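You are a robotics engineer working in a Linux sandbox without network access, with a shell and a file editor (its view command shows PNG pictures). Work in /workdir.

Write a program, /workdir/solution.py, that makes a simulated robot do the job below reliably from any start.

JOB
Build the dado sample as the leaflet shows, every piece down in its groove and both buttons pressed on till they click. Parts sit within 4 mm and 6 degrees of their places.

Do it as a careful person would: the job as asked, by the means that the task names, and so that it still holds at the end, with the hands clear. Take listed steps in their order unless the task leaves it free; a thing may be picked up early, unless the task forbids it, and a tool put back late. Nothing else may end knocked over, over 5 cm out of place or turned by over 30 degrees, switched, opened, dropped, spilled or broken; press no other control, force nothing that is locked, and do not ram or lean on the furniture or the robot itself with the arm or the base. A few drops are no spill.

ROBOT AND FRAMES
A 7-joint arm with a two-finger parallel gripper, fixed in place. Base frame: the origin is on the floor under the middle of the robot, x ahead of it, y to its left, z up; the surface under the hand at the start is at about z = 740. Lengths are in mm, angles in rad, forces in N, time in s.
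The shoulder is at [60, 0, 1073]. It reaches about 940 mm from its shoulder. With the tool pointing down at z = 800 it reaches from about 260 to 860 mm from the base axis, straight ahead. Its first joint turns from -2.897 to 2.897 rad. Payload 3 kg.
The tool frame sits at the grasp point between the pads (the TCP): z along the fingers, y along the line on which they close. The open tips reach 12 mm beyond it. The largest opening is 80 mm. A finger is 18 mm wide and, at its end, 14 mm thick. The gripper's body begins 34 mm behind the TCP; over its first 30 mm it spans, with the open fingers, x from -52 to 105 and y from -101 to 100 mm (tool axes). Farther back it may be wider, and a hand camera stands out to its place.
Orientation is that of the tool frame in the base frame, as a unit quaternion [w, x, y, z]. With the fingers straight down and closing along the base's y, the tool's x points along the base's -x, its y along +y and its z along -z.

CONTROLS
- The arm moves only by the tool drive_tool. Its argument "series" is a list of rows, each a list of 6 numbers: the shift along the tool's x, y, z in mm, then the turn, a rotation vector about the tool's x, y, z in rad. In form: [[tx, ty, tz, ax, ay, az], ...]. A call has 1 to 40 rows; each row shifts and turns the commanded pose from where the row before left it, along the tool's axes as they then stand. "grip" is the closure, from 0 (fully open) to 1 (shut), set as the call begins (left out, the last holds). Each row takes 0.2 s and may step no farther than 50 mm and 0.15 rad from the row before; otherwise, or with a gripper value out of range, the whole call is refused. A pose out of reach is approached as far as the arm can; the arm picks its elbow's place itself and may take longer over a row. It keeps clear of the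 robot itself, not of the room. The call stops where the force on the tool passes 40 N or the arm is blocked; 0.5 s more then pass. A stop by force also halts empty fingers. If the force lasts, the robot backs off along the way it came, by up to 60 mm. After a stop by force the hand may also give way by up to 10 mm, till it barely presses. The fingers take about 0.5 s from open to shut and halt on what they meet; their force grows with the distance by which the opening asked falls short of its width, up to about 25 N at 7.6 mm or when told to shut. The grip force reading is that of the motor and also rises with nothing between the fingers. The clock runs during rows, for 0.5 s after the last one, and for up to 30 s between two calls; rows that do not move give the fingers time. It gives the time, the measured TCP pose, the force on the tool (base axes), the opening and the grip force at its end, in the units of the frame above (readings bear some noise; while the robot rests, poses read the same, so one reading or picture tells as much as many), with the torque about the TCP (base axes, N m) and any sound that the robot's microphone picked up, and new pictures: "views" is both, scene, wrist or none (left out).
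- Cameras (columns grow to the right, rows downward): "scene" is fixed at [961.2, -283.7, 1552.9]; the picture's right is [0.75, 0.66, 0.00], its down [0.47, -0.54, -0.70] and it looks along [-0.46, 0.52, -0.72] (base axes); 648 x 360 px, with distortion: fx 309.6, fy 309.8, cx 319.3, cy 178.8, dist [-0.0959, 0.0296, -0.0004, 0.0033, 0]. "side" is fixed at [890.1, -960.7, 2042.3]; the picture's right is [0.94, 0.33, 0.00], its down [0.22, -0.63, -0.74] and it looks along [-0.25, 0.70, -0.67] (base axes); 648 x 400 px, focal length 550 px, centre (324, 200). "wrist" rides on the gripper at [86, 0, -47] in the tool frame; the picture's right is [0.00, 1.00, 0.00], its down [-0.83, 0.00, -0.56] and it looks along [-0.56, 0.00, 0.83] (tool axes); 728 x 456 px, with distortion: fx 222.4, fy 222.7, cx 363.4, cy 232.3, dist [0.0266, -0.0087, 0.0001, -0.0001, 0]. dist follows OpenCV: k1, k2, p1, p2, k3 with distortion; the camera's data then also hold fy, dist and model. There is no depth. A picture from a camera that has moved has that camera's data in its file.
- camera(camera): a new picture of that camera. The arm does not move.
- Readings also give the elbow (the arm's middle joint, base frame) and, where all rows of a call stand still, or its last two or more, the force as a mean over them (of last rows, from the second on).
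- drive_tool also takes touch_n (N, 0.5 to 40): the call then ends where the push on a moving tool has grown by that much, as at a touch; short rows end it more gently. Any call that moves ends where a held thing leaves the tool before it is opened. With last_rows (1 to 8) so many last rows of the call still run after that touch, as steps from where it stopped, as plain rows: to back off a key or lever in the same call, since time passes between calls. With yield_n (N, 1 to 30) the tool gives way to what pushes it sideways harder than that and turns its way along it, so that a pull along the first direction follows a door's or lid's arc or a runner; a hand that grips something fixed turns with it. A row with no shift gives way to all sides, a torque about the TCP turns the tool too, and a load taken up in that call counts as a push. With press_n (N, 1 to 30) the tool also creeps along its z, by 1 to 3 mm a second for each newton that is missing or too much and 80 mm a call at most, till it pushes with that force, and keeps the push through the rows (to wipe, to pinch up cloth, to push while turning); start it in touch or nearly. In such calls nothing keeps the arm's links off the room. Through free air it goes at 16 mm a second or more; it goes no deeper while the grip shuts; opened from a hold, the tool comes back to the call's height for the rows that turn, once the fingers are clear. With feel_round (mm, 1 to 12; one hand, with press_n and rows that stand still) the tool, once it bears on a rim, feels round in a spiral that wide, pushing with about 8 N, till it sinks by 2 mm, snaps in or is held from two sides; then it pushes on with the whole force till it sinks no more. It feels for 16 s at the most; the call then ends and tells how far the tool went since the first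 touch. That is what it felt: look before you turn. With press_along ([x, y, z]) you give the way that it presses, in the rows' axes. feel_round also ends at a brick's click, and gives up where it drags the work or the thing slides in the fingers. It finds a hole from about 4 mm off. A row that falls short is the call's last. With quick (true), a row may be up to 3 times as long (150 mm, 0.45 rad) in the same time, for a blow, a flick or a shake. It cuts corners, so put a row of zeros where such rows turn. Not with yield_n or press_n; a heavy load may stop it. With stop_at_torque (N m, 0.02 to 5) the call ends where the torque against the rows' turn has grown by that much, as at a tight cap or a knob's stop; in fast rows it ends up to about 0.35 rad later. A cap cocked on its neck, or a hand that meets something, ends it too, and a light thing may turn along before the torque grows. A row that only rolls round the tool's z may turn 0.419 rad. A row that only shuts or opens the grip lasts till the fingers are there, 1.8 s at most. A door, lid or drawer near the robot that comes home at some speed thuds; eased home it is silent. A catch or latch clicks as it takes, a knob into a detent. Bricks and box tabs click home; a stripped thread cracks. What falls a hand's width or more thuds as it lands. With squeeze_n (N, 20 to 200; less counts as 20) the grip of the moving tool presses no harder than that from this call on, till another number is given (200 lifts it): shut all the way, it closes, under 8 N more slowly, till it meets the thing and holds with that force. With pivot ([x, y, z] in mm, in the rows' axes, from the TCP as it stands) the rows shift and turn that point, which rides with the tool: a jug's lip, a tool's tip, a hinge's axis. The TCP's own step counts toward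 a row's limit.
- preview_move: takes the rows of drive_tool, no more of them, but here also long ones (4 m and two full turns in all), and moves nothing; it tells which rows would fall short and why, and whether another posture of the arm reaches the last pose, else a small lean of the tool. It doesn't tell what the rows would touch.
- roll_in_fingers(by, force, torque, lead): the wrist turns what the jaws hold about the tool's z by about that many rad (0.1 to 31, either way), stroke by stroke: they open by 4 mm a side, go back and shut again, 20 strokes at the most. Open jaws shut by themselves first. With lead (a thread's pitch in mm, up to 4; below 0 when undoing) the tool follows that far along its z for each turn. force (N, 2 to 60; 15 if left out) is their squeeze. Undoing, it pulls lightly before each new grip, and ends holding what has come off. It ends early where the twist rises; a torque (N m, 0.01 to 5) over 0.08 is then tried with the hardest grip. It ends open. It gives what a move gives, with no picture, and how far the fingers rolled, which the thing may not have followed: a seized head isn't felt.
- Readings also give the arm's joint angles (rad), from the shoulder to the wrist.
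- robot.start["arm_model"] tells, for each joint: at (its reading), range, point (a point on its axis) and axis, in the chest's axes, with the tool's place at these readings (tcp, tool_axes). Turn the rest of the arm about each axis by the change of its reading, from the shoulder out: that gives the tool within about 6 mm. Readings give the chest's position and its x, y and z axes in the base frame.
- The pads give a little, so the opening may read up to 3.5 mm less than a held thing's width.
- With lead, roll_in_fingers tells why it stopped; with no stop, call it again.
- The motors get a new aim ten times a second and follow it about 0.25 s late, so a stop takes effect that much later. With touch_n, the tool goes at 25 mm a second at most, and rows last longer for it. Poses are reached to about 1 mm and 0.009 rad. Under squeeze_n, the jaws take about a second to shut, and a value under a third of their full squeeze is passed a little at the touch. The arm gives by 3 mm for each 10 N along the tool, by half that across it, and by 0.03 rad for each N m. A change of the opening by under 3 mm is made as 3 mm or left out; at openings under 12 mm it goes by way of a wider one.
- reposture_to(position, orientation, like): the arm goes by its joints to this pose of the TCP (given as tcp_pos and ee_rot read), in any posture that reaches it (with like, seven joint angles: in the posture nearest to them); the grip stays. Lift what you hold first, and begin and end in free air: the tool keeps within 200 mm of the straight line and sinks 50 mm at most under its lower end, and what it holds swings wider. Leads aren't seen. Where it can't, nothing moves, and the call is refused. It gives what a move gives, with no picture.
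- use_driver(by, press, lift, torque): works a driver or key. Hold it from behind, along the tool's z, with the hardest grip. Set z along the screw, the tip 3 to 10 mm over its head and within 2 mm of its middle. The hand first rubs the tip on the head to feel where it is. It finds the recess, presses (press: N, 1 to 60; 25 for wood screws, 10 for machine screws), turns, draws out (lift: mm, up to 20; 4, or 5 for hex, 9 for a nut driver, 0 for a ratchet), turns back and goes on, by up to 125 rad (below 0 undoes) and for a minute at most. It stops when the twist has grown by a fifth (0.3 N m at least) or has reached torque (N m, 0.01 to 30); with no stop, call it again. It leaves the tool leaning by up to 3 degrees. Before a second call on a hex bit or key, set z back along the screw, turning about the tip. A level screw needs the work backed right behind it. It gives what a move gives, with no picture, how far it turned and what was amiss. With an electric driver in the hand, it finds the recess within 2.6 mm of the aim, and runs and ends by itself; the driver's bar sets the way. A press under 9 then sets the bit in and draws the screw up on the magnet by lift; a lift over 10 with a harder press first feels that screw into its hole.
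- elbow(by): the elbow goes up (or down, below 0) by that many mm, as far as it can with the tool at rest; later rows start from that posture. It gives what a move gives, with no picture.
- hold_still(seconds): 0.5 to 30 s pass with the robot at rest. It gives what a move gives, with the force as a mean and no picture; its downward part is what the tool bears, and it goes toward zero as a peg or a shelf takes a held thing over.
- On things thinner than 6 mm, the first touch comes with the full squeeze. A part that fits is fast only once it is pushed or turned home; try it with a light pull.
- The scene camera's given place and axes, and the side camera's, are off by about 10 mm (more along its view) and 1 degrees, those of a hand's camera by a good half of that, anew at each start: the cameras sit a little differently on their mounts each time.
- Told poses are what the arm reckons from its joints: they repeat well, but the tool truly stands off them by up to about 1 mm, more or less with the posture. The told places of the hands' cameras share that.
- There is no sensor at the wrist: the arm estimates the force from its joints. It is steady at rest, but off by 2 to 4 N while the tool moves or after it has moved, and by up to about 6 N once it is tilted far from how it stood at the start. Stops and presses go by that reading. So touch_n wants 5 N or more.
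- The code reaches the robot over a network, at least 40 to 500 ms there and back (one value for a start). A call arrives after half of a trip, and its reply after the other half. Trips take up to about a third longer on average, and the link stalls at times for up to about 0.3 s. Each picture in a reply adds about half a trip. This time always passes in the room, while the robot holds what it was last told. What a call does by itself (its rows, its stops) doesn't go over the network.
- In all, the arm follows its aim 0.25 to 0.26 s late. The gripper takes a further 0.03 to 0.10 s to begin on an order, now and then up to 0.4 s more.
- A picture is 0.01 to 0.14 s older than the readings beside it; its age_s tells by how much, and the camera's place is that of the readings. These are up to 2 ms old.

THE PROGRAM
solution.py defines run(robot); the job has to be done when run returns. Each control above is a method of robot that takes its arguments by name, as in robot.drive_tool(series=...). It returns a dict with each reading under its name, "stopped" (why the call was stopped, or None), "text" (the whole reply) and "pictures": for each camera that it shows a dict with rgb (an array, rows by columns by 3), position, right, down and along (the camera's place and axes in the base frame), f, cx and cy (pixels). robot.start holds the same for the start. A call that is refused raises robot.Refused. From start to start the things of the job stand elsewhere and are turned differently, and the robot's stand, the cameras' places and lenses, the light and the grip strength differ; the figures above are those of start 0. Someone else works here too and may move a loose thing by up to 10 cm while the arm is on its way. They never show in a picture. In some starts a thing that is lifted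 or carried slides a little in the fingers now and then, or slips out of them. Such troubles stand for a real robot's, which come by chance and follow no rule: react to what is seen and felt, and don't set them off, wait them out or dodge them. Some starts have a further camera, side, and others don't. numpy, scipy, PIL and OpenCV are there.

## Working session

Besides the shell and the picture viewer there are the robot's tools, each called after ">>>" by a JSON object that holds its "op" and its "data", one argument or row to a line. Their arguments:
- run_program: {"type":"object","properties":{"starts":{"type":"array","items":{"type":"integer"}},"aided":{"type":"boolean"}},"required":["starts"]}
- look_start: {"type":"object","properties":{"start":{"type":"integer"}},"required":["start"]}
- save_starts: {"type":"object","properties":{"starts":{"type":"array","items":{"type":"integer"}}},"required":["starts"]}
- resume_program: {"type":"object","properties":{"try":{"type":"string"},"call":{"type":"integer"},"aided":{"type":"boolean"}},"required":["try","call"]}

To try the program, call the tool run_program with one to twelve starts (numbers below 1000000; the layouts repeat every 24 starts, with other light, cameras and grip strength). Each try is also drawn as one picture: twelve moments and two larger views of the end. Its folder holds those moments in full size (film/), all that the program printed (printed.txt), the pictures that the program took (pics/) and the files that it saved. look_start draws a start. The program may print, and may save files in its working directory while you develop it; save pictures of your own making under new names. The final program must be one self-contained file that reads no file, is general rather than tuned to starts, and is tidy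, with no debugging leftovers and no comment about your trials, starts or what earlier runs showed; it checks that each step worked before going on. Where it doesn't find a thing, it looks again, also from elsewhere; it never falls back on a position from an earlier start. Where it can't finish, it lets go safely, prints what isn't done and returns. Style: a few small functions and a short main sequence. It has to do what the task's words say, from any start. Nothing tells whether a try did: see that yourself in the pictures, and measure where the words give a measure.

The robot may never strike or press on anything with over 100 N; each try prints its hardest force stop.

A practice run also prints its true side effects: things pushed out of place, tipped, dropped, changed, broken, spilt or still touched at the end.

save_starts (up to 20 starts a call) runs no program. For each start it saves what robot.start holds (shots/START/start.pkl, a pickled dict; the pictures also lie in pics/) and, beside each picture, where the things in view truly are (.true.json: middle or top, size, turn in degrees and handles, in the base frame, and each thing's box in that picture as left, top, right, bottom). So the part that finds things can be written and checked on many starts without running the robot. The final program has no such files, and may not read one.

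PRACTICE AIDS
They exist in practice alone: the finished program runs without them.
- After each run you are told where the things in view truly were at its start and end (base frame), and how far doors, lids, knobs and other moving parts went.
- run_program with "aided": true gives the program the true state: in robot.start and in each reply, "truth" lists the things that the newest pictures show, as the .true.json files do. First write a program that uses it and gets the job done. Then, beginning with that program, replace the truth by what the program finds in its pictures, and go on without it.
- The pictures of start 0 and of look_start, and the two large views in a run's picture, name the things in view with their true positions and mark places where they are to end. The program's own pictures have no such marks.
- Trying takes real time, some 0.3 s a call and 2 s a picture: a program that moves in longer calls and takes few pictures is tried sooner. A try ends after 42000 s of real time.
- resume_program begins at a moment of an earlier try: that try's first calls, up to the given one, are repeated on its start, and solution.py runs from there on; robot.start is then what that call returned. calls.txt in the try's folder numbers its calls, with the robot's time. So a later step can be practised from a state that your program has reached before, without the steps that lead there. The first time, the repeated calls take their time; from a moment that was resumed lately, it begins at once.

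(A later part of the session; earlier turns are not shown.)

```bash
cd /workdir && cat src/h_bench.py
```

```text
# ---------------------------------------------------------------- what is on the table

LIKELY, SURE = 1.5, 2.2


def lattice(span, pitch):
    """A level grid of points over (x0, x1, y0, y1)."""
    x, y = np.meshgrid(np.arange(span[0], span[1], pitch), np.arange(span[2], span[3], pitch))
    return np.stack([x, y, 0.0 * x], -1)


class Part:
    """A part and its pose, the pictures that show it there, how often it was found there, and tool poses that missed it."""

    def __init__(self, kind, pose=None):
        self.kind, self.pose, self.seated, self.pictures, self.checked, self.misses = kind, pose, False, [], 0, []

    @property
    def body(self):
        return self.kind.shape, self.pose

    @property
    def middle(self):
        return apply(self.pose, self.kind.shape.middle)

    @property
    def boxes(self):
        return self.kind.shape.bulk.at(self.pose).grown(6 * (self.kind is LEAFLET))


def board_colour(kit, pictures):
    """The colour of the board's brighter half. Its share of green is taken from those pixels that aren't clipped."""
    board = apply(kit, lattice(BOARD_SPAN, 20).reshape(-1, 3))
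    colours = np.concatenate([sample(p.smooth, px[seen]) for p in pictures for px, seen in [p.project(board)]])
    bright, unclipped = (c[c.sum(1) > np.median(c.sum(1))] for c in (colours, colours[colours.max(1) < 245]))
    r, _, b = np.median(bright, 0)
    return np.array([r, np.median(unclipped[:, 1] * np.cbrt((r / unclipped[:, 0]) ** 2 * b / unclipped[:, 2])) - 2, b])


class Bench:
    """The kit, the leaflet and the parts, as far as they have been found, and snags: room where something was in the way."""

    def __init__(self, kit, pictures):
        self.kit, self.base, self.parts, self.snags = kit, kit, [], []
        self.board_colour = board_colour(kit, pictures)

    def loose(self, *but):
        return [p for p in self.parts if p.pose is not None and p.kind is not LEAFLET and not p.seated and p not in but]

    def solids(self, *but):
        """Colours and boxes of all that is known."""
        fixed = [("blue", Boxes.of([TABLE_SPAN])), ("board", BOARD.solid), ("wood", FITTINGS.bulk.take(FITTINGS.bulk.c[:, 2] > 0))]
        return [(colour, boxes.at(self.kit)) for colour, boxes in fixed] + [("wood", BASE.solid.at(self.base))] + [
            (p.kind.colour, p.boxes) for p in self.parts if p not in but and p.pose is not None]

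    def boxes(self, *but):
        return Boxes.join(boxes for _, boxes in self.solids(*but))

    def register(self, picture, near_base, held):
        """The correction to a picture's place that the kit's edges in it call for.

        The base lies loose: near it, its own edges count most, and it is followed in pictures with nothing held before it.
        """
        seated = [part for part in self.parts if part.seated]
        hiders = Boxes.join([self.boxes(), held.boxes.grown(3) if held else NOTHING])
        view = picture, [(FITTINGS, self.kit)], [(BASE, self.base), *(part.body for part in seated)], hiders
        slack = (1 if held else 2) if near_base else 1e-3
        near = register(*view, 1e-3, (4, 3, 2, 1.5))
        wide = max((register(*view, slack, (*first, 4, 3, 2, 1.5, 1.5)) for first in ((8, 6), (12, 12, 8, 8, 6, 6, 4))), key=lambda fit: fit[0])
        _, common, own = wide if wide[0] > max(0.15, near[0] - 0.02) else near
        self.merit, self.own = _, inv(self.base) @ own @ self.base  # DEV
        if held:
            return inv(common @ own)
        self.base = own @ self.base
        for part in seated:
            part.pose = own @ part.pose
        return inv(common)

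    def spots(self, kind):
        """Points over which such a thing may be: the leaflet stands behind the board, and no part under it."""
        spots = lattice((*TABLE_SPAN[:2], 130, 400) if kind is LEAFLET else (*TABLE_SPAN[:3], 280), 6)
        spots = apply(self.kit, spots.reshape(-1, 3))
        for part in self.parts:
            if part.kind is LEAFLET and kind is not LEAFLET and part.pose is not None:
                x, y, _ = apply(inv(part.pose @ frame(rot=LEAFLET.faces[0].T)), spots).T
                spots = spots[(np.abs(x) > 270) | (y < 0)]
        return spots


def ground(boxes, points):
    """The height of what lies under each point."""
    start, way = boxes.local(points * (1, 1, 0) + 2000 * Z), 1e-9 - boxes.R[:, 2]
    enter, leave = (-start / way - boxes.h / np.abs(way)).max(2), (-start / way + boxes.h / np.abs(way)).min(2)
    return np.where(enter < leave, 2000 - enter, TABLE_Z).max(1)


def ramp(value, zero, one):
    return np.clip((value - zero) / (one - zero), 0, 1)


def colour_classes(picture, board):
    """How much each pixel looks like each colour, judged against the board's so that the light drops out."""
    r, g, b = np.moveaxis(np.log((picture.smooth + 8) / (board + 8)).astype(np.float32), 2, 0)
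    cool, light = b - r, (r + g + b) / 3
    green = (g - r - cool / 3) * ramp(picture.smooth[..., 0], 252, 240)  # says nothing where the red is clipped
    blue = ramp(cool - np.maximum(light, 0), 0.38, 0.48) * ramp(green, 0.2, 0.14)
    pale = ramp(np.abs(green), 0.09, 0.05) * (1 - blue) * ramp(light, -1.4, -1.0)
    return {"blue": blue, "paper": pale, "cream": pale, "white": pale * ramp(cool, 0.1, 0.25) * ramp(light, -0.6, -0.3),
            "green": np.maximum(ramp(green, 0.04, 0.1) * ramp(light, 0.1, -0.2) * (1 - blue),
                                ramp(green, -0.03, 0.04) * ramp(light, -0.8, -1.1)),
            "red": ramp(green, -0.04, -0.09) * ramp(light, -0.2, -0.5)}


def edge_field(picture, mask):
    """Edge strength with the doubled angle of the edge's normal within a mask, spread over a few pixels."""
    dx, dy = (cv2.Sobel(picture.smooth, cv2.CV_32F, *order) / 8 for order in ((1, 0), (0, 1)))
    field = np.dstack([(dx * dx - dy * dy).sum(2), (2 * dx * dy).sum(2)])
    faint = (0.05 * picture.smooth.mean(2) + 3) ** 2
    return cv2.GaussianBlur(field * (mask / (np.linalg.norm(field, axis=2) + faint))[..., None], (0, 0), 1.5)


def straight_edges(picture, mask):
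    """The eye and the rays through both ends of each straight edge that lies mostly within the mask."""
    lines = cv2.createLineSegmentDetector().detect(cv2.cvtColor(picture.rgb, cv2.COLOR_RGB2GRAY))[0]
    ends = np.zeros((1, 2, 2)) if lines is None else lines.reshape(-1, 2, 2).astype(float)
    along = np.einsum("kj,nji->nki", np.linspace((0.9, 0.1), (0.1, 0.9), 7), ends)
    rows = np.concatenate([np.tile(picture.pose[:3, 3], (len(ends), 1, 1)), picture.rays(ends)], 1)
    return rows[sample(mask.astype(np.float32), along).mean(1) > 0.6]


class Clues:
    """What some pictures say for and against a part standing somewhere, beside all that is known."""

    def __init__(self, bench, part, pictures, *ignored):
        self.kind, self.shape, self.pictures, self.views, self.lines = part.kind, part.kind.shape, pictures, [], []
        solids, colour = bench.solids(part, *ignored), part.kind.colour
        for picture in pictures:
            depth, number = picture.render(Boxes.join([boxes for _, boxes in solids] + [picture.blockers]))
            names = np.array([name for name, boxes in solids for _ in boxes.c] + ["?"] * (len(picture.blockers.c) + 1))
            classes, printed = colour_classes(picture, bench.board_colour), (names == "paper")[number // 3]
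            alike = np.isin(names, ("?", colour, "wood") + ("board",) * (colour == "cream"))[number // 3]
            merit = np.where(alike, 0.2 + 0.5 * classes["white"] * (colour == "cream"), 1)
            plain = (ndimage.maximum_filter(number, 4) == ndimage.minimum_filter(number, 4)) & ~printed
            merit = (classes[colour] * (1 + merit) - 1).astype(np.float32)
            self.views.append((picture, depth * ~printed, merit, edge_field(picture, plain)))
            self.lines.append(straight_edges(picture, plain & (number >= 0) & ndimage.maximum_filter(classes[colour] > 0.5, 5)))
        self.rng = np.random.default_rng(len(pictures))
        inside = self.rng.uniform(self.shape.low, self.shape.high, (2000, 3))
        self.inside = inside[self.shape.bulk.depth(inside) < -0.5][:32]
        odds = self.shape.crease * (np.abs(self.shape.ways) @ self.shape.size) ** -0.4
        self.rim = self.rng.choice(len(odds), 90, p=odds / odds.sum())
        self.cage = Shape([np.outer(self.shape.size / 2 + 3, (-1, 1))], pitch=self.shape.size.sum() / 12)

    @staticmethod
    def _in_sight(picture, depth, points):
        px, seen = picture.project(points)
        column, row = np.moveaxis(px.astype(int) * seen[..., None], -1, 0)
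        to_eye = picture.pose[:3, 3].astype(points.dtype) - points
        return px, seen & (np.einsum("...i,...i", to_eye, to_eye) < (depth[row, column] + 3) ** 2), to_eye

    def colour(self, points):
        """From -1 (the wrong colour in all pictures, or in none of them) to 1 for each point."""
        total, count = 0, 0
        for picture, depth, merit, _ in self.views:
            px, seen, _ = self._in_sight(picture, depth, points)
            total, count = total + seen * sample(merit, px), count + seen
        return np.where(count > 0, total / (0.8 * count + 0.2 * len(self.views)), -1)

    def edges(self, R, middles, rim):
        """How well these edge points lie on edges that nothing known accounts for."""
        shape, total, count = self.shape, 0, 0
        offsets, ways, *faces = ((v[rim] @ R.transpose(0, 2, 1)).astype(np.float32) for v in (
            shape.points - shape.middle, shape.ways, shape.face_a, shape.face_b))
        points = offsets + middles[:, None].astype(np.float32)
        for picture, depth, _, field in self.views:
            px, seen, to_eye = self._in_sight(picture, depth, points)
            seen &= np.maximum(*(np.einsum("...i,...i", face, to_eye) for face in faces)) > 0
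            (u, v), (c, s) = (np.moveaxis(a, 2, 0) for a in (picture.project(points + ways)[0] - px, sample(field, px)))
            total += (seen * (c * (v * v - u * u) - 2 * s * u * v) / (u * u + v * v + 1e-6)).mean(1)
            count += seen.mean(1)
        return total / (0.8 * count + 0.12 * len(self.views))

    def spill(self, R, middles):
        """How much of the part's colour is left over just outside its outline."""
        cage, spills = self.cage, []
        offsets, *faces = (v @ R.transpose(0, 2, 1) for v in (cage.points, cage.face_a, cage.face_b))
        for picture, depth, merit, _ in self.views:
            px, seen, to_eye = self._in_sight(picture, depth + 20, (offsets + middles[:, None]).astype(np.float32))
            seen &= np.multiply(*(np.einsum("...i,...i", face, to_eye) for face in faces)) < 0
            spills.append((seen * ramp(sample(merit, px), 0.25, 1)).sum(1) / (seen.sum(1) + 1))
        return np.mean(spills, 0)

    def bore(self, pose):
        """From -1 to 1, how dark a button's hole is against its foot in the pictures that face it."""
        darks = []
        for picture, depth, _, _ in self.views * self.kind.round:
            px, seen, to_eye = self._in_sight(picture, depth, apply(pose, [(0, 0, 0), *lathe([(8, 0)], 8)]))
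            if seen[0] and unit(to_eye[0]) @ pose[:3, 2] < -0.2:
                hole, *foot = sample(picture.smooth, px).mean(1) + 1
                darks.append(2 * ramp(hole / np.median(foot), 0.8, 0.2) - 1)
        return np.mean(darks or 0)

    def score(self, R, middles, share=1.0):
        """How well the part would fit with these turns and middles, judged by a share of its points."""
        inside = (self.inside[:int(32 * share)] - self.shape.middle) @ R.transpose(0, 2, 1) + middles[:, None]
        colour = self.colour(inside.astype(np.float32)).mean(1)
        score = colour + 3 * self.edges(R, middles, self.rim[:int(90 * share)])
        score += 2 * self.kind.round * np.minimum(colour + 0.1, 0)  # a rim seen from the side fits any straight edge
        return score - 2 * self.spill(R, middles) if share == 1 and self.kind is not LEAFLET else score


def yawed(angles, R):
    return Rotation.from_rotvec(np.outer(angles, Z)).as_matrix() @ R


def guesses_by_colour(bench, part, clues, spots, count):
    """Random resting poses (turns and middles) over those spots where the part's colour is seen."""
    faces, under = np.array(part.kind.faces), ground(bench.boxes(part), spots)
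    middles = np.concatenate([np.c_[spots[:, :2], under + height] for height in np.abs(faces[:, 2]) @ part.kind.shape.size / 2])
    odds = np.exp(5 * clues.colour(middles))
    drawn = clues.rng.choice(len(middles), count, p=odds / odds.sum())
    return yawed(clues.rng.uniform(0, 2 * np.pi, count), faces[drawn // len(spots)]), middles[drawn]


def some_lines(clues, count):
    """Random straight edges, long ones more often: the eye, the rays through the ends, and a ray somewhere between them."""
    lines = np.concatenate(clues.lines)
    odds = np.linalg.norm(lines[:, 1] - lines[:, 2], axis=1) ** 1.5
    drawn = clues.rng.choice(len(lines), count, p=odds / odds.sum()) if len(lines) else []
    eye, first, last = lines[drawn].transpose(1, 0, 2)
    return eye, first, last, first + (last - first) * clues.rng.uniform(0, 1, (len(eye), 1))


def guesses_by_lines(bench, part, clues, count):
    """Random poses flat on the board or the table that put one of the part's edges on a straight edge in a picture."""
    shape, rng, (eye, first, last, ray) = part.kind.shape, clues.rng, some_lines(clues, count)
    R, k = rng.choice(part.kind.faces, len(eye)), rng.choice(np.flatnonzero(shape.crease), len(eye))
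    way, normal = np.einsum("nij,nj->ni", R, shape.ways[k]), np.cross(first, last)
    yaw = np.arctan2(normal[:, 0], -normal[:, 1]) - np.arctan2(way[:, 1], way[:, 0]) + np.pi * rng.integers(2, size=len(eye))
    R = yawed(np.where(np.abs(way[:, 2]) < 0.9, yaw, rng.uniform(0, 2 * np.pi, len(eye))), R)
    offset = np.einsum("nij,nj->ni", R, shape.points[k] - shape.middle)
    z = bench.kit[2, 3] - BOARD_THICK * rng.integers(2, size=len(eye)) + np.abs(R[:, 2]) @ shape.size / 2
    return R, eye + ray * ((z + offset[:, 2] - eye[:, 2]) / ray[:, 2])[:, None] - offset


def guesses_in_space(part, clues, count):
    """Random poses, tilted any way, that put one of the part's edges on a straight edge that two pictures show."""
    shape, (eye, *ends, ray), (other_eye, first, last, _) = part.kind.shape, some_lines(clues, count), some_lines(clues, count)
    normal = unit(np.cross(first, last))
    point = eye + ray * ((normal * (other_eye - eye)).sum(1) / ((normal * ray).sum(1) + 1e-9))[:, None]
    way = np.cross(unit(np.cross(*ends)), normal)
    met = (np.cross(first, point - other_eye) * np.cross(point - other_eye, last)).sum(1) > 0
    met &= (np.abs(point[:, 2] - TABLE_Z - 80) < 85) & (np.linalg.norm(way, axis=1) > 0.1) & (part.kind is not LEAFLET)
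    k = clues.rng.choice(np.flatnonzero(shape.crease), met.sum())
    own, seen = (np.stack([a, b, np.cross(a, b)], 2) for a in (shape.ways[k], unit(way[met]))
                 for b in [unit(np.cross(a, clues.rng.normal(size=a.shape)))])
    R = seen @ own.transpose(0, 2, 1)
    return R, point[met] - np.einsum("nij,nj->ni", R, shape.points[k] - shape.middle)


def candidates(bench, part, clues, spots):
    """The likeliest poses of a part that rests over one of the spots, bred from random ones."""
    shape, rng, loose = part.kind.shape, clues.rng, part.kind is not LEAFLET  # the leaflet stands on the table, facing the front
    R, middles = map(np.concatenate, zip(guesses_by_colour(bench, part, clues, spots, 12000),
                                         guesses_by_lines(bench, part, clues, 24000), guesses_in_space(part, clues, 400000)))
    likely = cKDTree(spots[:, :2]).query(middles[:, :2], distance_upper_bound=10)[0] < 10
    likely &= (R[:, :, 0] @ bench.kit[:3, 0] > 0.8) | loose
    R, middles = R[likely][:50000], middles[likely][:50000]
    best = np.argsort(-clues.score(R, middles, 0.2))[:4000]
    R, middles = R[best], middles[best]
    score, size = clues.score(R, middles), shape.size / 2

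    def traits():
        return np.c_[middles, 70 * (R[:, :, 2] if part.kind.round else R.reshape(-1, 9))]
    for keep, step in ((300, 4), (200, 3), (150, 3), (100, 2), (80, 2), (60, 1.5), (40, 1), (30, 0.7)):
        parents = np.repeat(fittest(traits(), score, keep, 4), 8)
        turn = rng.normal(0, step / np.sqrt((size ** 2).sum() - size ** 2), (len(parents), 3))
        shift = R[parents] @ rng.normal(0, step * (0.5 + size / 50), (len(parents), 3))[..., None]
        young = R[parents] @ Rotation.from_rotvec(turn).as_matrix(), middles[parents] + shift[..., 0] * (1, 1, 0.6 * loose)
        R, middles = np.concatenate([R, young[0]]), np.concatenate([middles, young[1]])
        score = np.r_[score, clues.score(*young)]
    chosen = dict.fromkeys(fittest(traits(), score, 4, 1) + fittest(middles, score, 3, 1))
    return [frame(middles[k], R[k]) @ frame(-shape.middle) for k in chosen]


def fittest(middles, score, count, crowd=8):
    """The best, but no more than a crowd of them close together."""
    chosen = []
    for k in np.argsort(-score):
        if (np.abs(middles[chosen] - middles[k]).max(1) < 25).sum() < crowd:
            chosen.append(k)
        if len(chosen) == count:
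            break
    return chosen


def levelled(kind, pose, boxes):
    """The nearest pose in which such a part rests flat on the boxes, or down in a rack."""
    shape, up = kind.shape, max((face[2] for face in kind.faces + kind.ends), key=lambda up: up @ pose[2, :3])
    lean, middle = np.cross(pose[:3, :3] @ up, Z), apply(pose, shape.middle)
    lean *= np.arcsin(min(1, np.linalg.norm(lean))) / (np.linalg.norm(lean) + 1e-9)
    flat = frame(middle, lean) @ frame(rot=pose[:3, :3]) @ frame(-shape.middle)
    floor = ground(boxes, middle[None])[0]
    return shifted(flat, Z * min((floor, min(floor, TABLE_Z + BOARD_THICK)) - apply(flat, shape.corners)[:, 2].min(), key=abs))


def shown(shape, pose, pictures, hiders):
    """How well the shape's edges show in the pictures: about 0.2 by chance and 0.6 where it is."""
    weights = support([(shape, pose)], pictures, hiders)
    return weights.sum() / (len(weights) + 30)


def fitted(bench, part, pose, pictures, reaches):
    """How well the part shows once laid on the pictures' edges, and its pose then: flat, if that does about as well."""
    shape, hiders = part.kind.shape, bench.boxes(part)

    def laid(pose, spread):
        pose = align([(shape, pose)], pictures, hiders, frame(apply(pose, shape.middle)), spread, reaches) @ pose
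        return shown(shape, pose, pictures, hiders), pose
    merit, free = laid(pose, (5, 5, 5, 0.1, 0.1, 0.1))
    uneven = np.ptp(ground(hiders, apply(free, shape.corners))) > 1
    flats = [(levelled(part.kind, T, hiders), T) for T in (pose, free)]
    fits = [laid(flat, (5, 5, 0.2, 2e-4, 2e-4, 0.1)) for flat, T in flats if part.kind.same(flat, T, 7, min(60, 515 / shape.size.min()))]
    trust = 0.5 if len(pictures) == 1 else 0.9 if uneven else 0.75
    return max([(trust * merit, free), *fits], key=lambda fit: fit[0])


def ways_round(bench, part, pose, clues):
    """The best of the fits of the part turned each way in which it fills about the same room; upright, if in doubt."""
    fits = [fitted(bench, part, pose @ flip, clues.pictures, (5, 3, 2, 1.5)) for flip in part.kind.flips]
    return max(fits, key=lambda fit: fit[0] * (1.1 if fit[1][2, 2] > 0.9 else 1) + 0.15 * clues.bore(fit[1]))


def judged(bench, part, pose, clues):
    """How sure it is that the part is near this pose (about 1 for a chance likeness, 3 for the part), and its best pose."""
    shape = part.kind.shape
    slides = np.outer(np.linspace(-0.4, 0.4, 81), shape.size * (shape.size == shape.size.max()))
    pose = fitted(bench, part, pose, clues.pictures, (8, 6, 4, 3, 2))[1]
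    scores = clues.score(np.tile(pose[:3, :3], (len(slides), 1, 1)), apply(pose, shape.middle + slides))
    merit, pose = ways_round(bench, part, pose @ frame(slides[scores.argmax()]), clues)
    others = bench.boxes(part)
    gap = others.depth(apply(pose, shape.corners)).min() if part.kind.round else shape.bulk.at(pose).gap(others)
    sunk, afloat = max(0, -2 - gap), np.clip(gap - 6, 0, 10)
    score = clues.score(pose[None, :3, :3], apply(pose, shape.middle[None]))[0] + 0.4 * clues.bore(pose)
    return score + 2 * merit - 0.2 * sunk - 0.1 * afloat, pose


def search(bench, part, pictures, spots, rounds):
    """How sure the part's likeliest pose is, and that pose: where it is thought to be, or else over one of the spots."""
    clues = Clues(bench, part, pictures)
    found = [] if part.pose is None else [judged(bench, part, part.pose, clues)]
    for _ in range(rounds):
        if any(sure > SURE for sure, _ in found) or not len(spots):
            break
        for pose in candidates(bench, part, clues, spots):
            found.append(judged(bench, part, pose, clues))
            spots = spots[np.abs(spots - apply(pose, part.kind.shape.middle))[:, :2].max(1) > 25]
    return max(found, key=lambda one: one[0])


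def seek(bench, part, pictures):
    """Searches the whole table for a lost part; if need be, also where a smaller one may have been mistaken for a piece of it."""
    kind, others = part.kind, copy.copy(bench)
    sure, part.pose = search(bench, part, pictures, bench.spots(kind), 5)
    smaller = [p for p in bench.loose() if p.kind.colour == kind.colour and p.kind.shape.size.max() < kind.shape.size.max()]
    if sure < LIKELY and smaller:
        others.parts = [p for p in bench.parts if p not in smaller]
        sure, pose = search(others, part, pictures, bench.spots(kind), 3)
        if sure > SURE:
            part.pose = pose
            for mistaken in [p for p in smaller if p.boxes.gap(part.boxes) < -4]:
                mistaken.pose, mistaken.checked = None, 0
                seek(bench, mistaken, pictures)
    part.pictures = pictures
    bench.sure = sure  # DEV


Fit = namedtuple("Fit", "score level merit pose")  # level: how well those edges show that tell the part's height


def in_hand(bench, part, picture, slack):
    """How well a held part shows, and its pose: about part.pose, unless it shows clearly better as slid between the pads."""
    shape, tool, hiders = part.kind.shape, picture.tool, bench.boxes(part)
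    clues = Clues(bench, part, [picture], *(p for p in bench.parts if p.kind is LEAFLET))

    def laid(pose, slack, first=(8, 6, 4)):
        spread = (slack, 0.2, slack, 0.002, 0.007 * slack + 0.015 * part.kind.long, 0.002)
        pose = align([(shape, pose)], [picture], hiders, tool, spread, (*first, 4, 3, 3, 2, 1.5)) @ pose
        _, weights, _, push = Edges(picture, [(shape, pose)], hiders).measure(np.eye(4), 2.5)
        merit, level = weights.sum() / (len(weights) + 30), weights @ np.abs(push[:, 2]) / (np.abs(push[:, 2]).sum() + 10)
        return Fit(merit + 0.1 * clues.score(pose[None, :3, :3], apply(pose, shape.middle[None]))[0], level, merit, pose)
    in_sight, in_all = (len(Edges(picture, [part.body], boxes).points) for boxes in (hiders, NOTHING))
    if in_sight < 0.6 * in_all:
        bench.note = 'hidden'  # DEV
        return 0, part.pose
    size = clues.rng.choice((0.2, 1, 1), (9000, 1))
    pitch = Rotation.from_rotvec(clues.rng.normal(0, 0.13 * size) * tool[:3, 1]).as_matrix()
    shift = (clues.rng.normal(0, 5, (9000, 3)) * (1, 0, 1) * clues.rng.permutation(size)) @ tool[:3, :3].T
    R, middles = pitch @ part.pose[:3, :3], pitch @ (part.middle - tool[:3, 3]) + tool[:3, 3] + shift
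    likeliest = np.argsort(-clues.score(R, middles, 0.5))[:400]
    likeliest = likeliest[fittest(middles[likeliest] * 10, clues.score(R[likeliest], middles[likeliest]), 8, 2)]
    best = laid(part.pose, slack)
    sunk = max((laid(shifted(part.pose, -by * Z), 0.8, ()) for by in range(2, 22, 2)), key=lambda fit: fit.level + fit.score)
    slid = max((laid(frame(middles[k], R[k]) @ frame(-shape.middle), 2.5) for k in likeliest), key=lambda fit: fit.level + fit.score)
    bench.note = ' '.join('%.2f/%.2f/%.2f' % fit[:3] for fit in (best, sunk, slid)) + ' %.1f ' % (part.pose - sunk.pose)[2, 3] + delta(np.eye(4), inv(tool) @ slid.pose @ inv(part.pose) @ tool)  # DEV
    if sunk.level > best.level + 0.12 and sunk.score > best.score:
        best = sunk
    doubt = 0.12 + np.radians(apart(slid.pose, part.pose)[1]) * (not part.kind.long)  # a short part's pitch hardly shows
    if slid.score > best.score + doubt and slid.level > best.level and slid.merit > 0.32:
        best = slid
    return best.merit, best.pose
```

```bash
cd /workdir && cat src/i_plan.py
```

```text
# ---------------------------------------------------------------- how to get a part to a place

PAD_AHEAD = 3.0
LEANS = (0, 10, 20, 27, 35, 45, 55, 63, 70, 80)
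FINGER_GAPS = (10.0, 6.0, 4.0, 2.5)
WORK_ROOM = Boxes.of([(-290, 290, -200, -55, -20, 40)])
BEHIND = Boxes.of([(-300, 300, 40, 500, -100, 100)])
Hold = namedtuple("Hold", "tool width cost")  # the tool's pose in the part's frame and the width between the pads
Effort = namedtuple("Effort", "cost blockers room", defaults=([], NOTHING))
OUT_OF_REACH = Effort(np.inf)
Move = namedtuple("Move", "like hold place last blockers room")
Shove = namedtuple("Shove", "tool opening shift press")
Stroke = namedtuple("Stroke", "rake hold place shift")
RAKE_HOLDS = [Hold(frame((-115, 0, 19.5)) @ turned(Z, yaw) @ turned(Y, 180 - lean) @ frame(-PAD_AHEAD * Z), 24, 0)
              for yaw, lean in ((0, 20), (180, -20), (180, -35), (180, -48), (0, 0), (180, 0))]
RAKE_SETS = [(slope, turn) for slope in (30, 20, 42, 55) for turn in (180, 90, 270) if slope > 20 or turn != 180]


@functools.cache
def holds_of(kind):
    shape, found = kind.shape, []
    for axis in np.flatnonzero(shape.size < 60)[:1 if kind.round else 3]:
        spots = [(shape.middle[k],) if k == axis else values for k, values in enumerate(kind.spots)]
        for ranked, side, quarter, angle in itertools.product(itertools.product(*map(enumerate, spots)), (1, -1), range(4), LEANS):
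            (ranks, spot), y, z = zip(*ranked), side * np.eye(3)[axis], np.eye(3)[axis - 1]
            tool = frame(spot, np.c_[np.cross(y, z), y, z]) @ turned(Y, 90 * quarter + angle) @ frame(-PAD_AHEAD * Z)
            end_in_sight = abs(spot[0]) < 20 or min(spot[0] * tool[0, [0, 2]]) > -1
            if end_in_sight and PALM.at(tool).gap(shape.bulk) > 2.5:
                found.append(Hold(tool, shape.size[axis], 0.1 * sum(ranks)))
    return found


@functools.cache
def askew_holds_of(kind):
    """Holds with the hand tipped sideways to the part's faces: good enough to lift it out of a tight place."""
    bulk, found = kind.shape.bulk, []
    for hold, roll, back in itertools.product(holds_of(kind), np.radians((12, -12, 18, -18, 24, -24)), (0, 4)):
        tool = hold.tool @ frame((PAD_AHEAD - back) * Z, roll * X) @ frame(-PAD_AHEAD * Z)
        width, pads = hold.width / np.cos(roll) + 24 * abs(np.tan(roll)), np.outer((1, -1), Y) * (hold.width / 2 - 2) + (PAD_AHEAD + 3) * Z
        if width < 70 and bulk.depth(apply(tool, pads)).max() < 0 and hand_boxes(width + 5).at(tool).gap(bulk, 3) > 2:
            found.append(Hold(tool, width, hold.cost + 4 * abs(roll)))
    return found


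def room_for(tool, width, obstacles):
    """The widest opening that leaves the fingers as much room outside as inside, and the hand's clearance then."""
    gaps = [hand_boxes(width + 2 * gap).at(tool).gap(obstacles, 12) for gap in FINGER_GAPS]
    best = np.argmax(np.minimum(gaps, FINGER_GAPS) + 0.01 * np.array(gaps))
    return width + 2 * FINGER_GAPS[best], gaps[best]


def rests_for(bench, part, keep_clear=NOTHING):
    """Poses in which the part can be put down for a while, on flat ground away from edges and tall things, each with a cost."""
    shape, pitch, rests = part.kind.shape, 8, []
    plan = lattice((-596, 600, -316, 120), pitch)
    grid = apply(bench.kit, plan)
    spots, level = grid.reshape(-1, 3), bench.kit[2, 3] + 1
    spots[:, 2] = ground(Boxes.join([bench.boxes(part), BEHIND.grown(-30).at(bench.kit), keep_clear, *bench.snags]), spots)
    cost = np.maximum(130 - pitch * ndimage.distance_transform_edt(grid[..., 2] < level + 50), 0).ravel() / 60
    cost += np.maximum(np.abs(np.linalg.norm(spots[:, :2], axis=1) - 540) - 100, 0) / 100
    cost += np.maximum(120 + Boxes.of([(*TABLE_SPAN[:4], -200, 200)]).depth(plan.reshape(-1, 3)), 0) / 60
    cost += np.linalg.norm(plan + 130 * Y, axis=2).ravel() / 600 + np.where(spots[:, 2] < level, 0, np.inf)
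    for face, yaw in itertools.product(part.kind.faces + part.kind.ends, range(0, 360, 30)):
        R, lift = turned(Z, yaw)[:3, :3] @ face, np.abs(face[2]) @ shape.size / 2
        footprint = (np.abs(lattice((-200, 201, -200, 201), pitch) @ R) < shape.size / 2 + 12).all(2).astype(np.uint8)
        flat = cv2.morphologyEx(grid[..., 2], cv2.MORPH_GRADIENT, footprint, borderValue=0).ravel() < 1
        free = np.flatnonzero(flat & np.isfinite(cost) & (not part.kind.round or abs(face[2, 2]) > 0.9))
        for k in free[fittest(spots[free] / 4, -cost[free], 4, 1)]:
            rests.append((frame(spots[k] + lift * Z, bench.kit[:3, :3] @ R) @ frame(-shape.middle), cost[k] + 6 * (lift > 100)))
    return rests + cradles(bench, part)


def cradles(bench, part):
    """Rests over the racks' empty slots: for a button on its side, where it can't roll, and for the top rail on a tenon."""
    if part.kind not in (BUTTON, TOP_RAIL):
        return []
    height, axis, yaws, cost = (26.8, X, (90, 270), 0.5) if part.kind is BUTTON else (154.5, Y, (0, 180), 6)
    spots = apply(bench.kit, [(x, y, height) for x in (-RACK_X, RACK_X) for y in RACK_YS[:2]])
    free = ground(Boxes.join([bench.boxes(part), *bench.snags]), spots) < bench.kit[2, 3] + 19
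    return [(frame(spot, bench.kit[:3, :3]) @ turned(Z, yaw) @ turned(axis, side) @ frame(-part.kind.shape.middle), cost)
            for spot in spots[free] for yaw in yaws for side in (90, 270)]


def next_faces(bench, button):
    """Poses that take a button on towards its foot: from its head onto its side, and from there upright."""
    shape, goals = button.kind.shape, []
    rests = cradles(bench, button) if button.pose[2, 2] < -0.2 else [rest for rest in rests_for(bench, button) if rest[0][2, 2] > 0.9]
    for (rest, cost), tip in itertools.product(rests, (0, 10, -10, 20, -20, 27, -27)):
        tipped = rest @ button.kind.about_middle(turned(X, tip))
        low, level = (apply(T, shape.corners)[:, 2].min() for T in (tipped, rest))
        if tipped[2, 2] > button.pose[2, 2] + 0.25:
            goals.append((shifted(tipped, (level - low) * Z), cost + abs(tip) / 30))
    return goals


def cheapest_way(cost, first, last):
    """The cost of the cheapest chain (place, hold), (next place, same hold), ... from a first place to a last, and the chain."""
    reach, trail, best, way = np.where(first, 0, np.inf).astype(cost.dtype), [], np.inf, []
    while len(trail) < 4 and reach.min() < best:
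        trail.append((reach, (reach[:, None] + cost).min(0)))
        reach = (trail[-1][1] + cost).min(1)
        place = np.where(last, reach, np.inf).argmin()
        if last[place] and reach[place] < best:
            best, way = reach[place], []
            for before, held in trail[::-1]:
                hold = (held + cost[place]).argmin()
                way = [((before + cost[:, hold]).argmin(), hold), (place, hold)] + way
                place = way[0][0]
    return best, way


class Planner:
    """Finds how to bring a part to one of some goals, by way of rests and with loose parts moved aside if need be."""

    def __init__(self, joints, bench, part, movable=(), mouth=0, holds=()):
        self.joints, self.bench, self.part, self.holds = joints, bench, part, holds or holds_of(part.kind)
        self.headroom = max(120, mouth + 38)
        self.movable = {other: other.boxes.grown(2.5 * (other.kind.shape.size[2] > 55)) for other in movable}
        self.fixed = bench.boxes(part, *movable)
        self.tools = np.array([hold.tool for hold in self.holds])

    def leanings(self, place):
        """For each hold, how far the hand leans and the part's weight twists it; infinite under the table or out of reach."""
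        tools = place @ self.tools
        lowest = (tools[:, 2, :3] @ hand_boxes(30).corners().T).min(1) + tools[:, 2, 3]
        lean, tilt = np.arccos(np.clip(-tools[:, 2, 2], -1, 1)), np.abs(tools[:, 2, 1])
        lever = np.linalg.norm((tools[:, :3, 3] - apply(place, self.part.kind.shape.middle))[:, :2], axis=1)
        return np.where(((lowest > TABLE_Z) | (tilt > 0.1)) & (lean < 1.6) & (tilt < 0.65) & self.joints.within_reach(tools),
                        lean * (1 + lean) + 2 * tilt + lever / 40 + [hold.cost for hold in self.holds], np.inf)

    def hand_at(self, place, hold):
        """The hand's boxes, or None if it would touch what can't be moved."""
        hand = hand_boxes(hold.width + 2 * FINGER_GAPS[-1]).at(place @ hold.tool)
        return hand if hand.gap(self.fixed, 2) > 1.2 and hand.gap(ROBOT_FOOT) > 25 else None

    def effort(self, place, hold, headroom=120):
        """How awkward this hold is there and above (infinite: can't be done), the loose parts in its way, and the room it takes."""
        tool, hand = place @ hold.tool, self.hand_at(place, hold)
        if not hand:
            return Effort(np.inf)
        strain = 0
        for height in (headroom, 50, 0):
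            low = self.joints.posture(shifted(tool, height * Z))
            strain = max(strain, self.joints.strain(low))
            if strain > 2 or self.joints.links(low).gap(self.fixed) < 10:
                return OUT_OF_REACH
        room = Boxes.join([hand.grown(0.5), self.joints.links(low).grown(8)])
        lifted = self.part.kind.shape.bulk.at(shifted(place, 7 * Z)).grown(-2.5)
        blockers = [other for other, boxes in self.movable.items() if min(room.gap(boxes, 1), lifted.gap(other.boxes, 1)) < 0]
        staying = Boxes.join([self.fixed, *(boxes for other, boxes in self.movable.items() if other not in blockers)])
        tight = max(0, 3 / (room_for(tool, hold.width, staying)[1] + 0.5) - 0.5)
        return Effort(tight + max(0, strain - 0.25) + 6 * len(blockers), blockers, room)

    def first_move(self, start, goals, rests):
        """The first move of the best way from a pose, if there is one, given (pose, cost) of the goals and of the rests."""
        alike, turns = self.part.kind.alike, self.tools[:, :3, :3]
        places, prices = zip(*[(start @ like, 0) for like in alike], *goals, *rests)
        cost = np.array([self.leanings(place) + price + 1.7 for place, price in zip(places, prices)], np.float32)
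        for k, miss in itertools.product(range(len(alike)), self.part.misses):
            cost[k] += 3 * ((places[k][:3, :3] @ turns * miss[:3, :3]).sum((1, 2)) > 2.9)
        index, known, failures, best = np.arange(len(places)) - len(alike), {}, np.zeros(len(places)), (np.inf, [])
        last = (index >= 0) & (index < len(goals))
        while len(known) < 8000:
            least, way = cheapest_way(cost, index < 0, last)
            if best[0] <= least + 0.01 + len(known) / 1000:
                break
            for place, hold in sorted(set(way) - set(known)):
                effort = known[place, hold] = self.effort(places[place], self.holds[hold], self.headroom if last[place] else 120)
                cost[place, hold] += effort.cost - 0.2
                cost[place] += 3 * (effort is OUT_OF_REACH) * (turns == turns[hold]).all((1, 2))
                if effort.cost == np.inf:
                    failures[place] += 1
                    if failures[place] == 40:
                        cost[place, [k for k in np.flatnonzero(cost[place] < np.inf) if not self.hand_at(places[place], self.holds[k])]] = np.inf
                    break
            else:
                best = min(best, (sum(cost[stop] for stop in way), way))
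        way, efforts = best[1], [known[stop] for stop in best[1]]
        return way and Move(alike[way[0][0]], self.holds[way[0][1]], places[way[1][0]], len(way) == 2,
                            sum((e.blockers for e in efforts), []), Boxes.join(e.room for e in efforts))

    def askew_holds(self):
        """The askew holds for which the hand has room where the part lies."""
        places = [self.part.pose @ like for like in self.part.kind.alike]
        return [hold for hold in askew_holds_of(self.part.kind)
                if any(place[2] @ hold.tool[:, 2] < -0.6 and self.hand_at(place, hold) for place in places)]

    def touches(self, shift):
        """Where fingertips slide the part by a shift, behind it or on it, with their opening and the force to press with."""
        part, way, others = self.part, unit(shift), self.bench.boxes(self.part)
        corners, across = part.boxes.corners(), np.cross(unit(shift), Z)
        half, top, opening = np.ptp(corners @ way) / 2, corners[:, 2].max(), 80 * (np.ptp(corners @ across) > 120)
        track = lattice((-15, 35 + np.linalg.norm(shift), opening / 2 - 3, opening / 2 + 16), 3).reshape(-1, 3)
        tracks = np.r_[track, track * (1, -1, 1)] @ (way, across, Z)
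        for aside in (0, 35, -35) if opening else (0,):
            behind = part.middle * (1, 1, 0) - (half + 18) * way + aside * across
            floor = ground(others, behind + tracks).max()
            if top > floor + 5 and np.abs(across @ part.pose[:3, :3]).max() > 0.98:
                yield behind + (floor + 1.7) * Z, opening, 0
        for ahead in (0, half - 9) * bool(half > 0.8 * np.ptp(corners[:, 2])):
            point = part.middle + ahead * way
            height = ground(part.boxes, point[None])[0]
            if height > part.middle[2]:
                yield point * (1, 1, 0) + height * Z, 0, 7

    def shove_by(self, shift):
        """How the hand can slide the part by a shift, if it can."""
        way, others = unit(shift), self.bench.boxes(self.part)
        for lean, (point, opening, press), yaw in itertools.product((0, 25, -25, 45, -45), self.touches(shift), (0, 180, 90, 270)):
            tool = tips_at(point, frame(rot=np.c_[way, np.cross(way, Z), -Z]) @ turned(Z, yaw) @ turned(Y, lean), opening)
            lead = hand_boxes(opening).at(tool).gap(self.part.boxes)
            path = [shifted(tool, k * (shift + (lead + 2) * way)) for k in np.linspace(0, 1, 8)]
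            if (lead > (-3 if press else 2) and not (opening and yaw % 180)
                    and all(hand_boxes(opening).at(T).gap(others) > 1 for T in path)
                    and all(self.joints.strain(self.joints.posture(T)) < 2 for T in (tool, path[-1], shifted(tool, 60 * Z)))):
                return Shove(tool, opening, (path[-1] - tool)[:3, 3], press)
        return None

    def slides(self, lengths, bearings):
        """The shifts over the ground for which the part has room, each with its pose after it."""
        part, others = self.part, self.bench.boxes(self.part)
        for length, bearing in itertools.product(lengths, bearings):
            shift = length * turned(Z, bearing)[:3, 0]
            end = levelled(part.kind, shifted(part.pose, shift), others)
            free = min(part.boxes.at(frame(k * shift + 3 * Z)).gap(others) for k in np.linspace(0, 1, 12)) > min(0, part.boxes.gap(others))
            on_table = Boxes.of([(*TABLE_SPAN[:4], -200, 200)]).at(self.bench.kit).depth(part.middle[None] + shift)[0] < -12
            if free and on_table and part.kind.shape.bulk.at(end).gap(others) > -1:
                yield shift, end

    def first_shove(self, goals, rests):
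        """The shortest slide by hand after which there is a way, if there is one."""
        heading = bearing_of(self.part.pose[:3, np.abs(self.part.pose[2, :3]).argmin()])
        for shift, end in self.slides((10, 20, 32, 50, 75, 110), heading + np.array((0, 90, 180, 270, 45, 135, 225, 315))):
            shove = self.shove_by(shift)
            if shove and self.first_move(end, goals, rests):
                return shove
        return None

    def stroke_by(self, shift, rail, hold):
        """How a rail in this hold, sloping down, can draw or sweep the part by a shift, if it can."""
        part, way, raker = self.part, unit(shift), Planner(self.joints, self.bench, rail, holds=[hold])
        foot = part.middle * (1, 1, 0) + (part.boxes.corners()[:, 2].min() + 2) * Z
        body, others = Boxes.join([rail.kind.shape.bulk, hand_boxes(hold.width).at(hold.tool)]), self.bench.boxes(part, rail)
        for slope, turn in RAKE_SETS:
            place = frame(foot) @ turned(Z, bearing_of(way) + turn) @ frame(14 * X) @ turned(Y, slope) @ frame(-136.5 * X)
            back = next((by for by in range(0, 150, 3) if body.at(shifted(place, -by * way)).gap(part.boxes) > 0), None)
            if back is not None and raker.leanings(shifted(place, -back * way))[0] < np.inf:
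                lag = 18 * way * (turn == 180)  # a rail that draws rides up a little first
                path = [shifted(place, step - back * way) for step in np.linspace(-14 * way, shift + lag, 14)]
                if all(body.at(T).gap(others) > 1 for T in path) and max(raker.effort(T, hold).cost for T in (path[0], path[-1])) < np.inf:
                    return Stroke(rail, hold, path[0], (path[-1] - path[0])[:3, 3])
        return None

    def strokes(self, goals, rests):
        """Strokes with the top rail, in easy holds first: those after which there is a way, then those that bring the part nearer."""
        part, options, nearer = self.part, [], []
        for rail, hold in itertools.product([other for other in self.movable if other.kind is TOP_RAIL], RAKE_HOLDS):
            taker = Planner(self.joints, self.bench, rail, self.bench.loose(rail, part), holds=[hold])
            cost = min(taker.leanings(rail.pose @ like)[0] + taker.effort(rail.pose @ like, hold).cost for like in TOP_RAIL.alike)
            options += [(cost, rail, hold)] * bool(cost < np.inf)
        slides = sorted(self.slides((30, 60, 100, 150), bearing_of(self.bench.kit[:3, 0]) + np.arange(0, 360, 22.5)),
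                        key=lambda slide: np.linalg.norm((part.middle + slide[0])[:2]))
        for _, rail, hold in sorted(options, key=lambda option: option[0]):
            strokes = [(stroke, end) for shift, end in slides for stroke in [self.stroke_by(shift, rail, hold)] if stroke]
            yield from itertools.islice((stroke for stroke, end in strokes if self.first_move(end, goals, rests)), 1)
            nearer += [stroke for stroke, _ in strokes[:1] if unit(part.middle[:2]) @ stroke.shift[:2] < -30]
        yield from nearer

    def best_rest(self, rests):
        """The best of the rests that can be reached with the first hold, if any."""
        rests = sorted(((self.leanings(place)[0] + price, place) for place, price in rests), key=lambda rest: rest[0])
        return next((place for cost, place in rests if cost < np.inf and self.effort(place, self.holds[0]).cost < np.inf), None)
```

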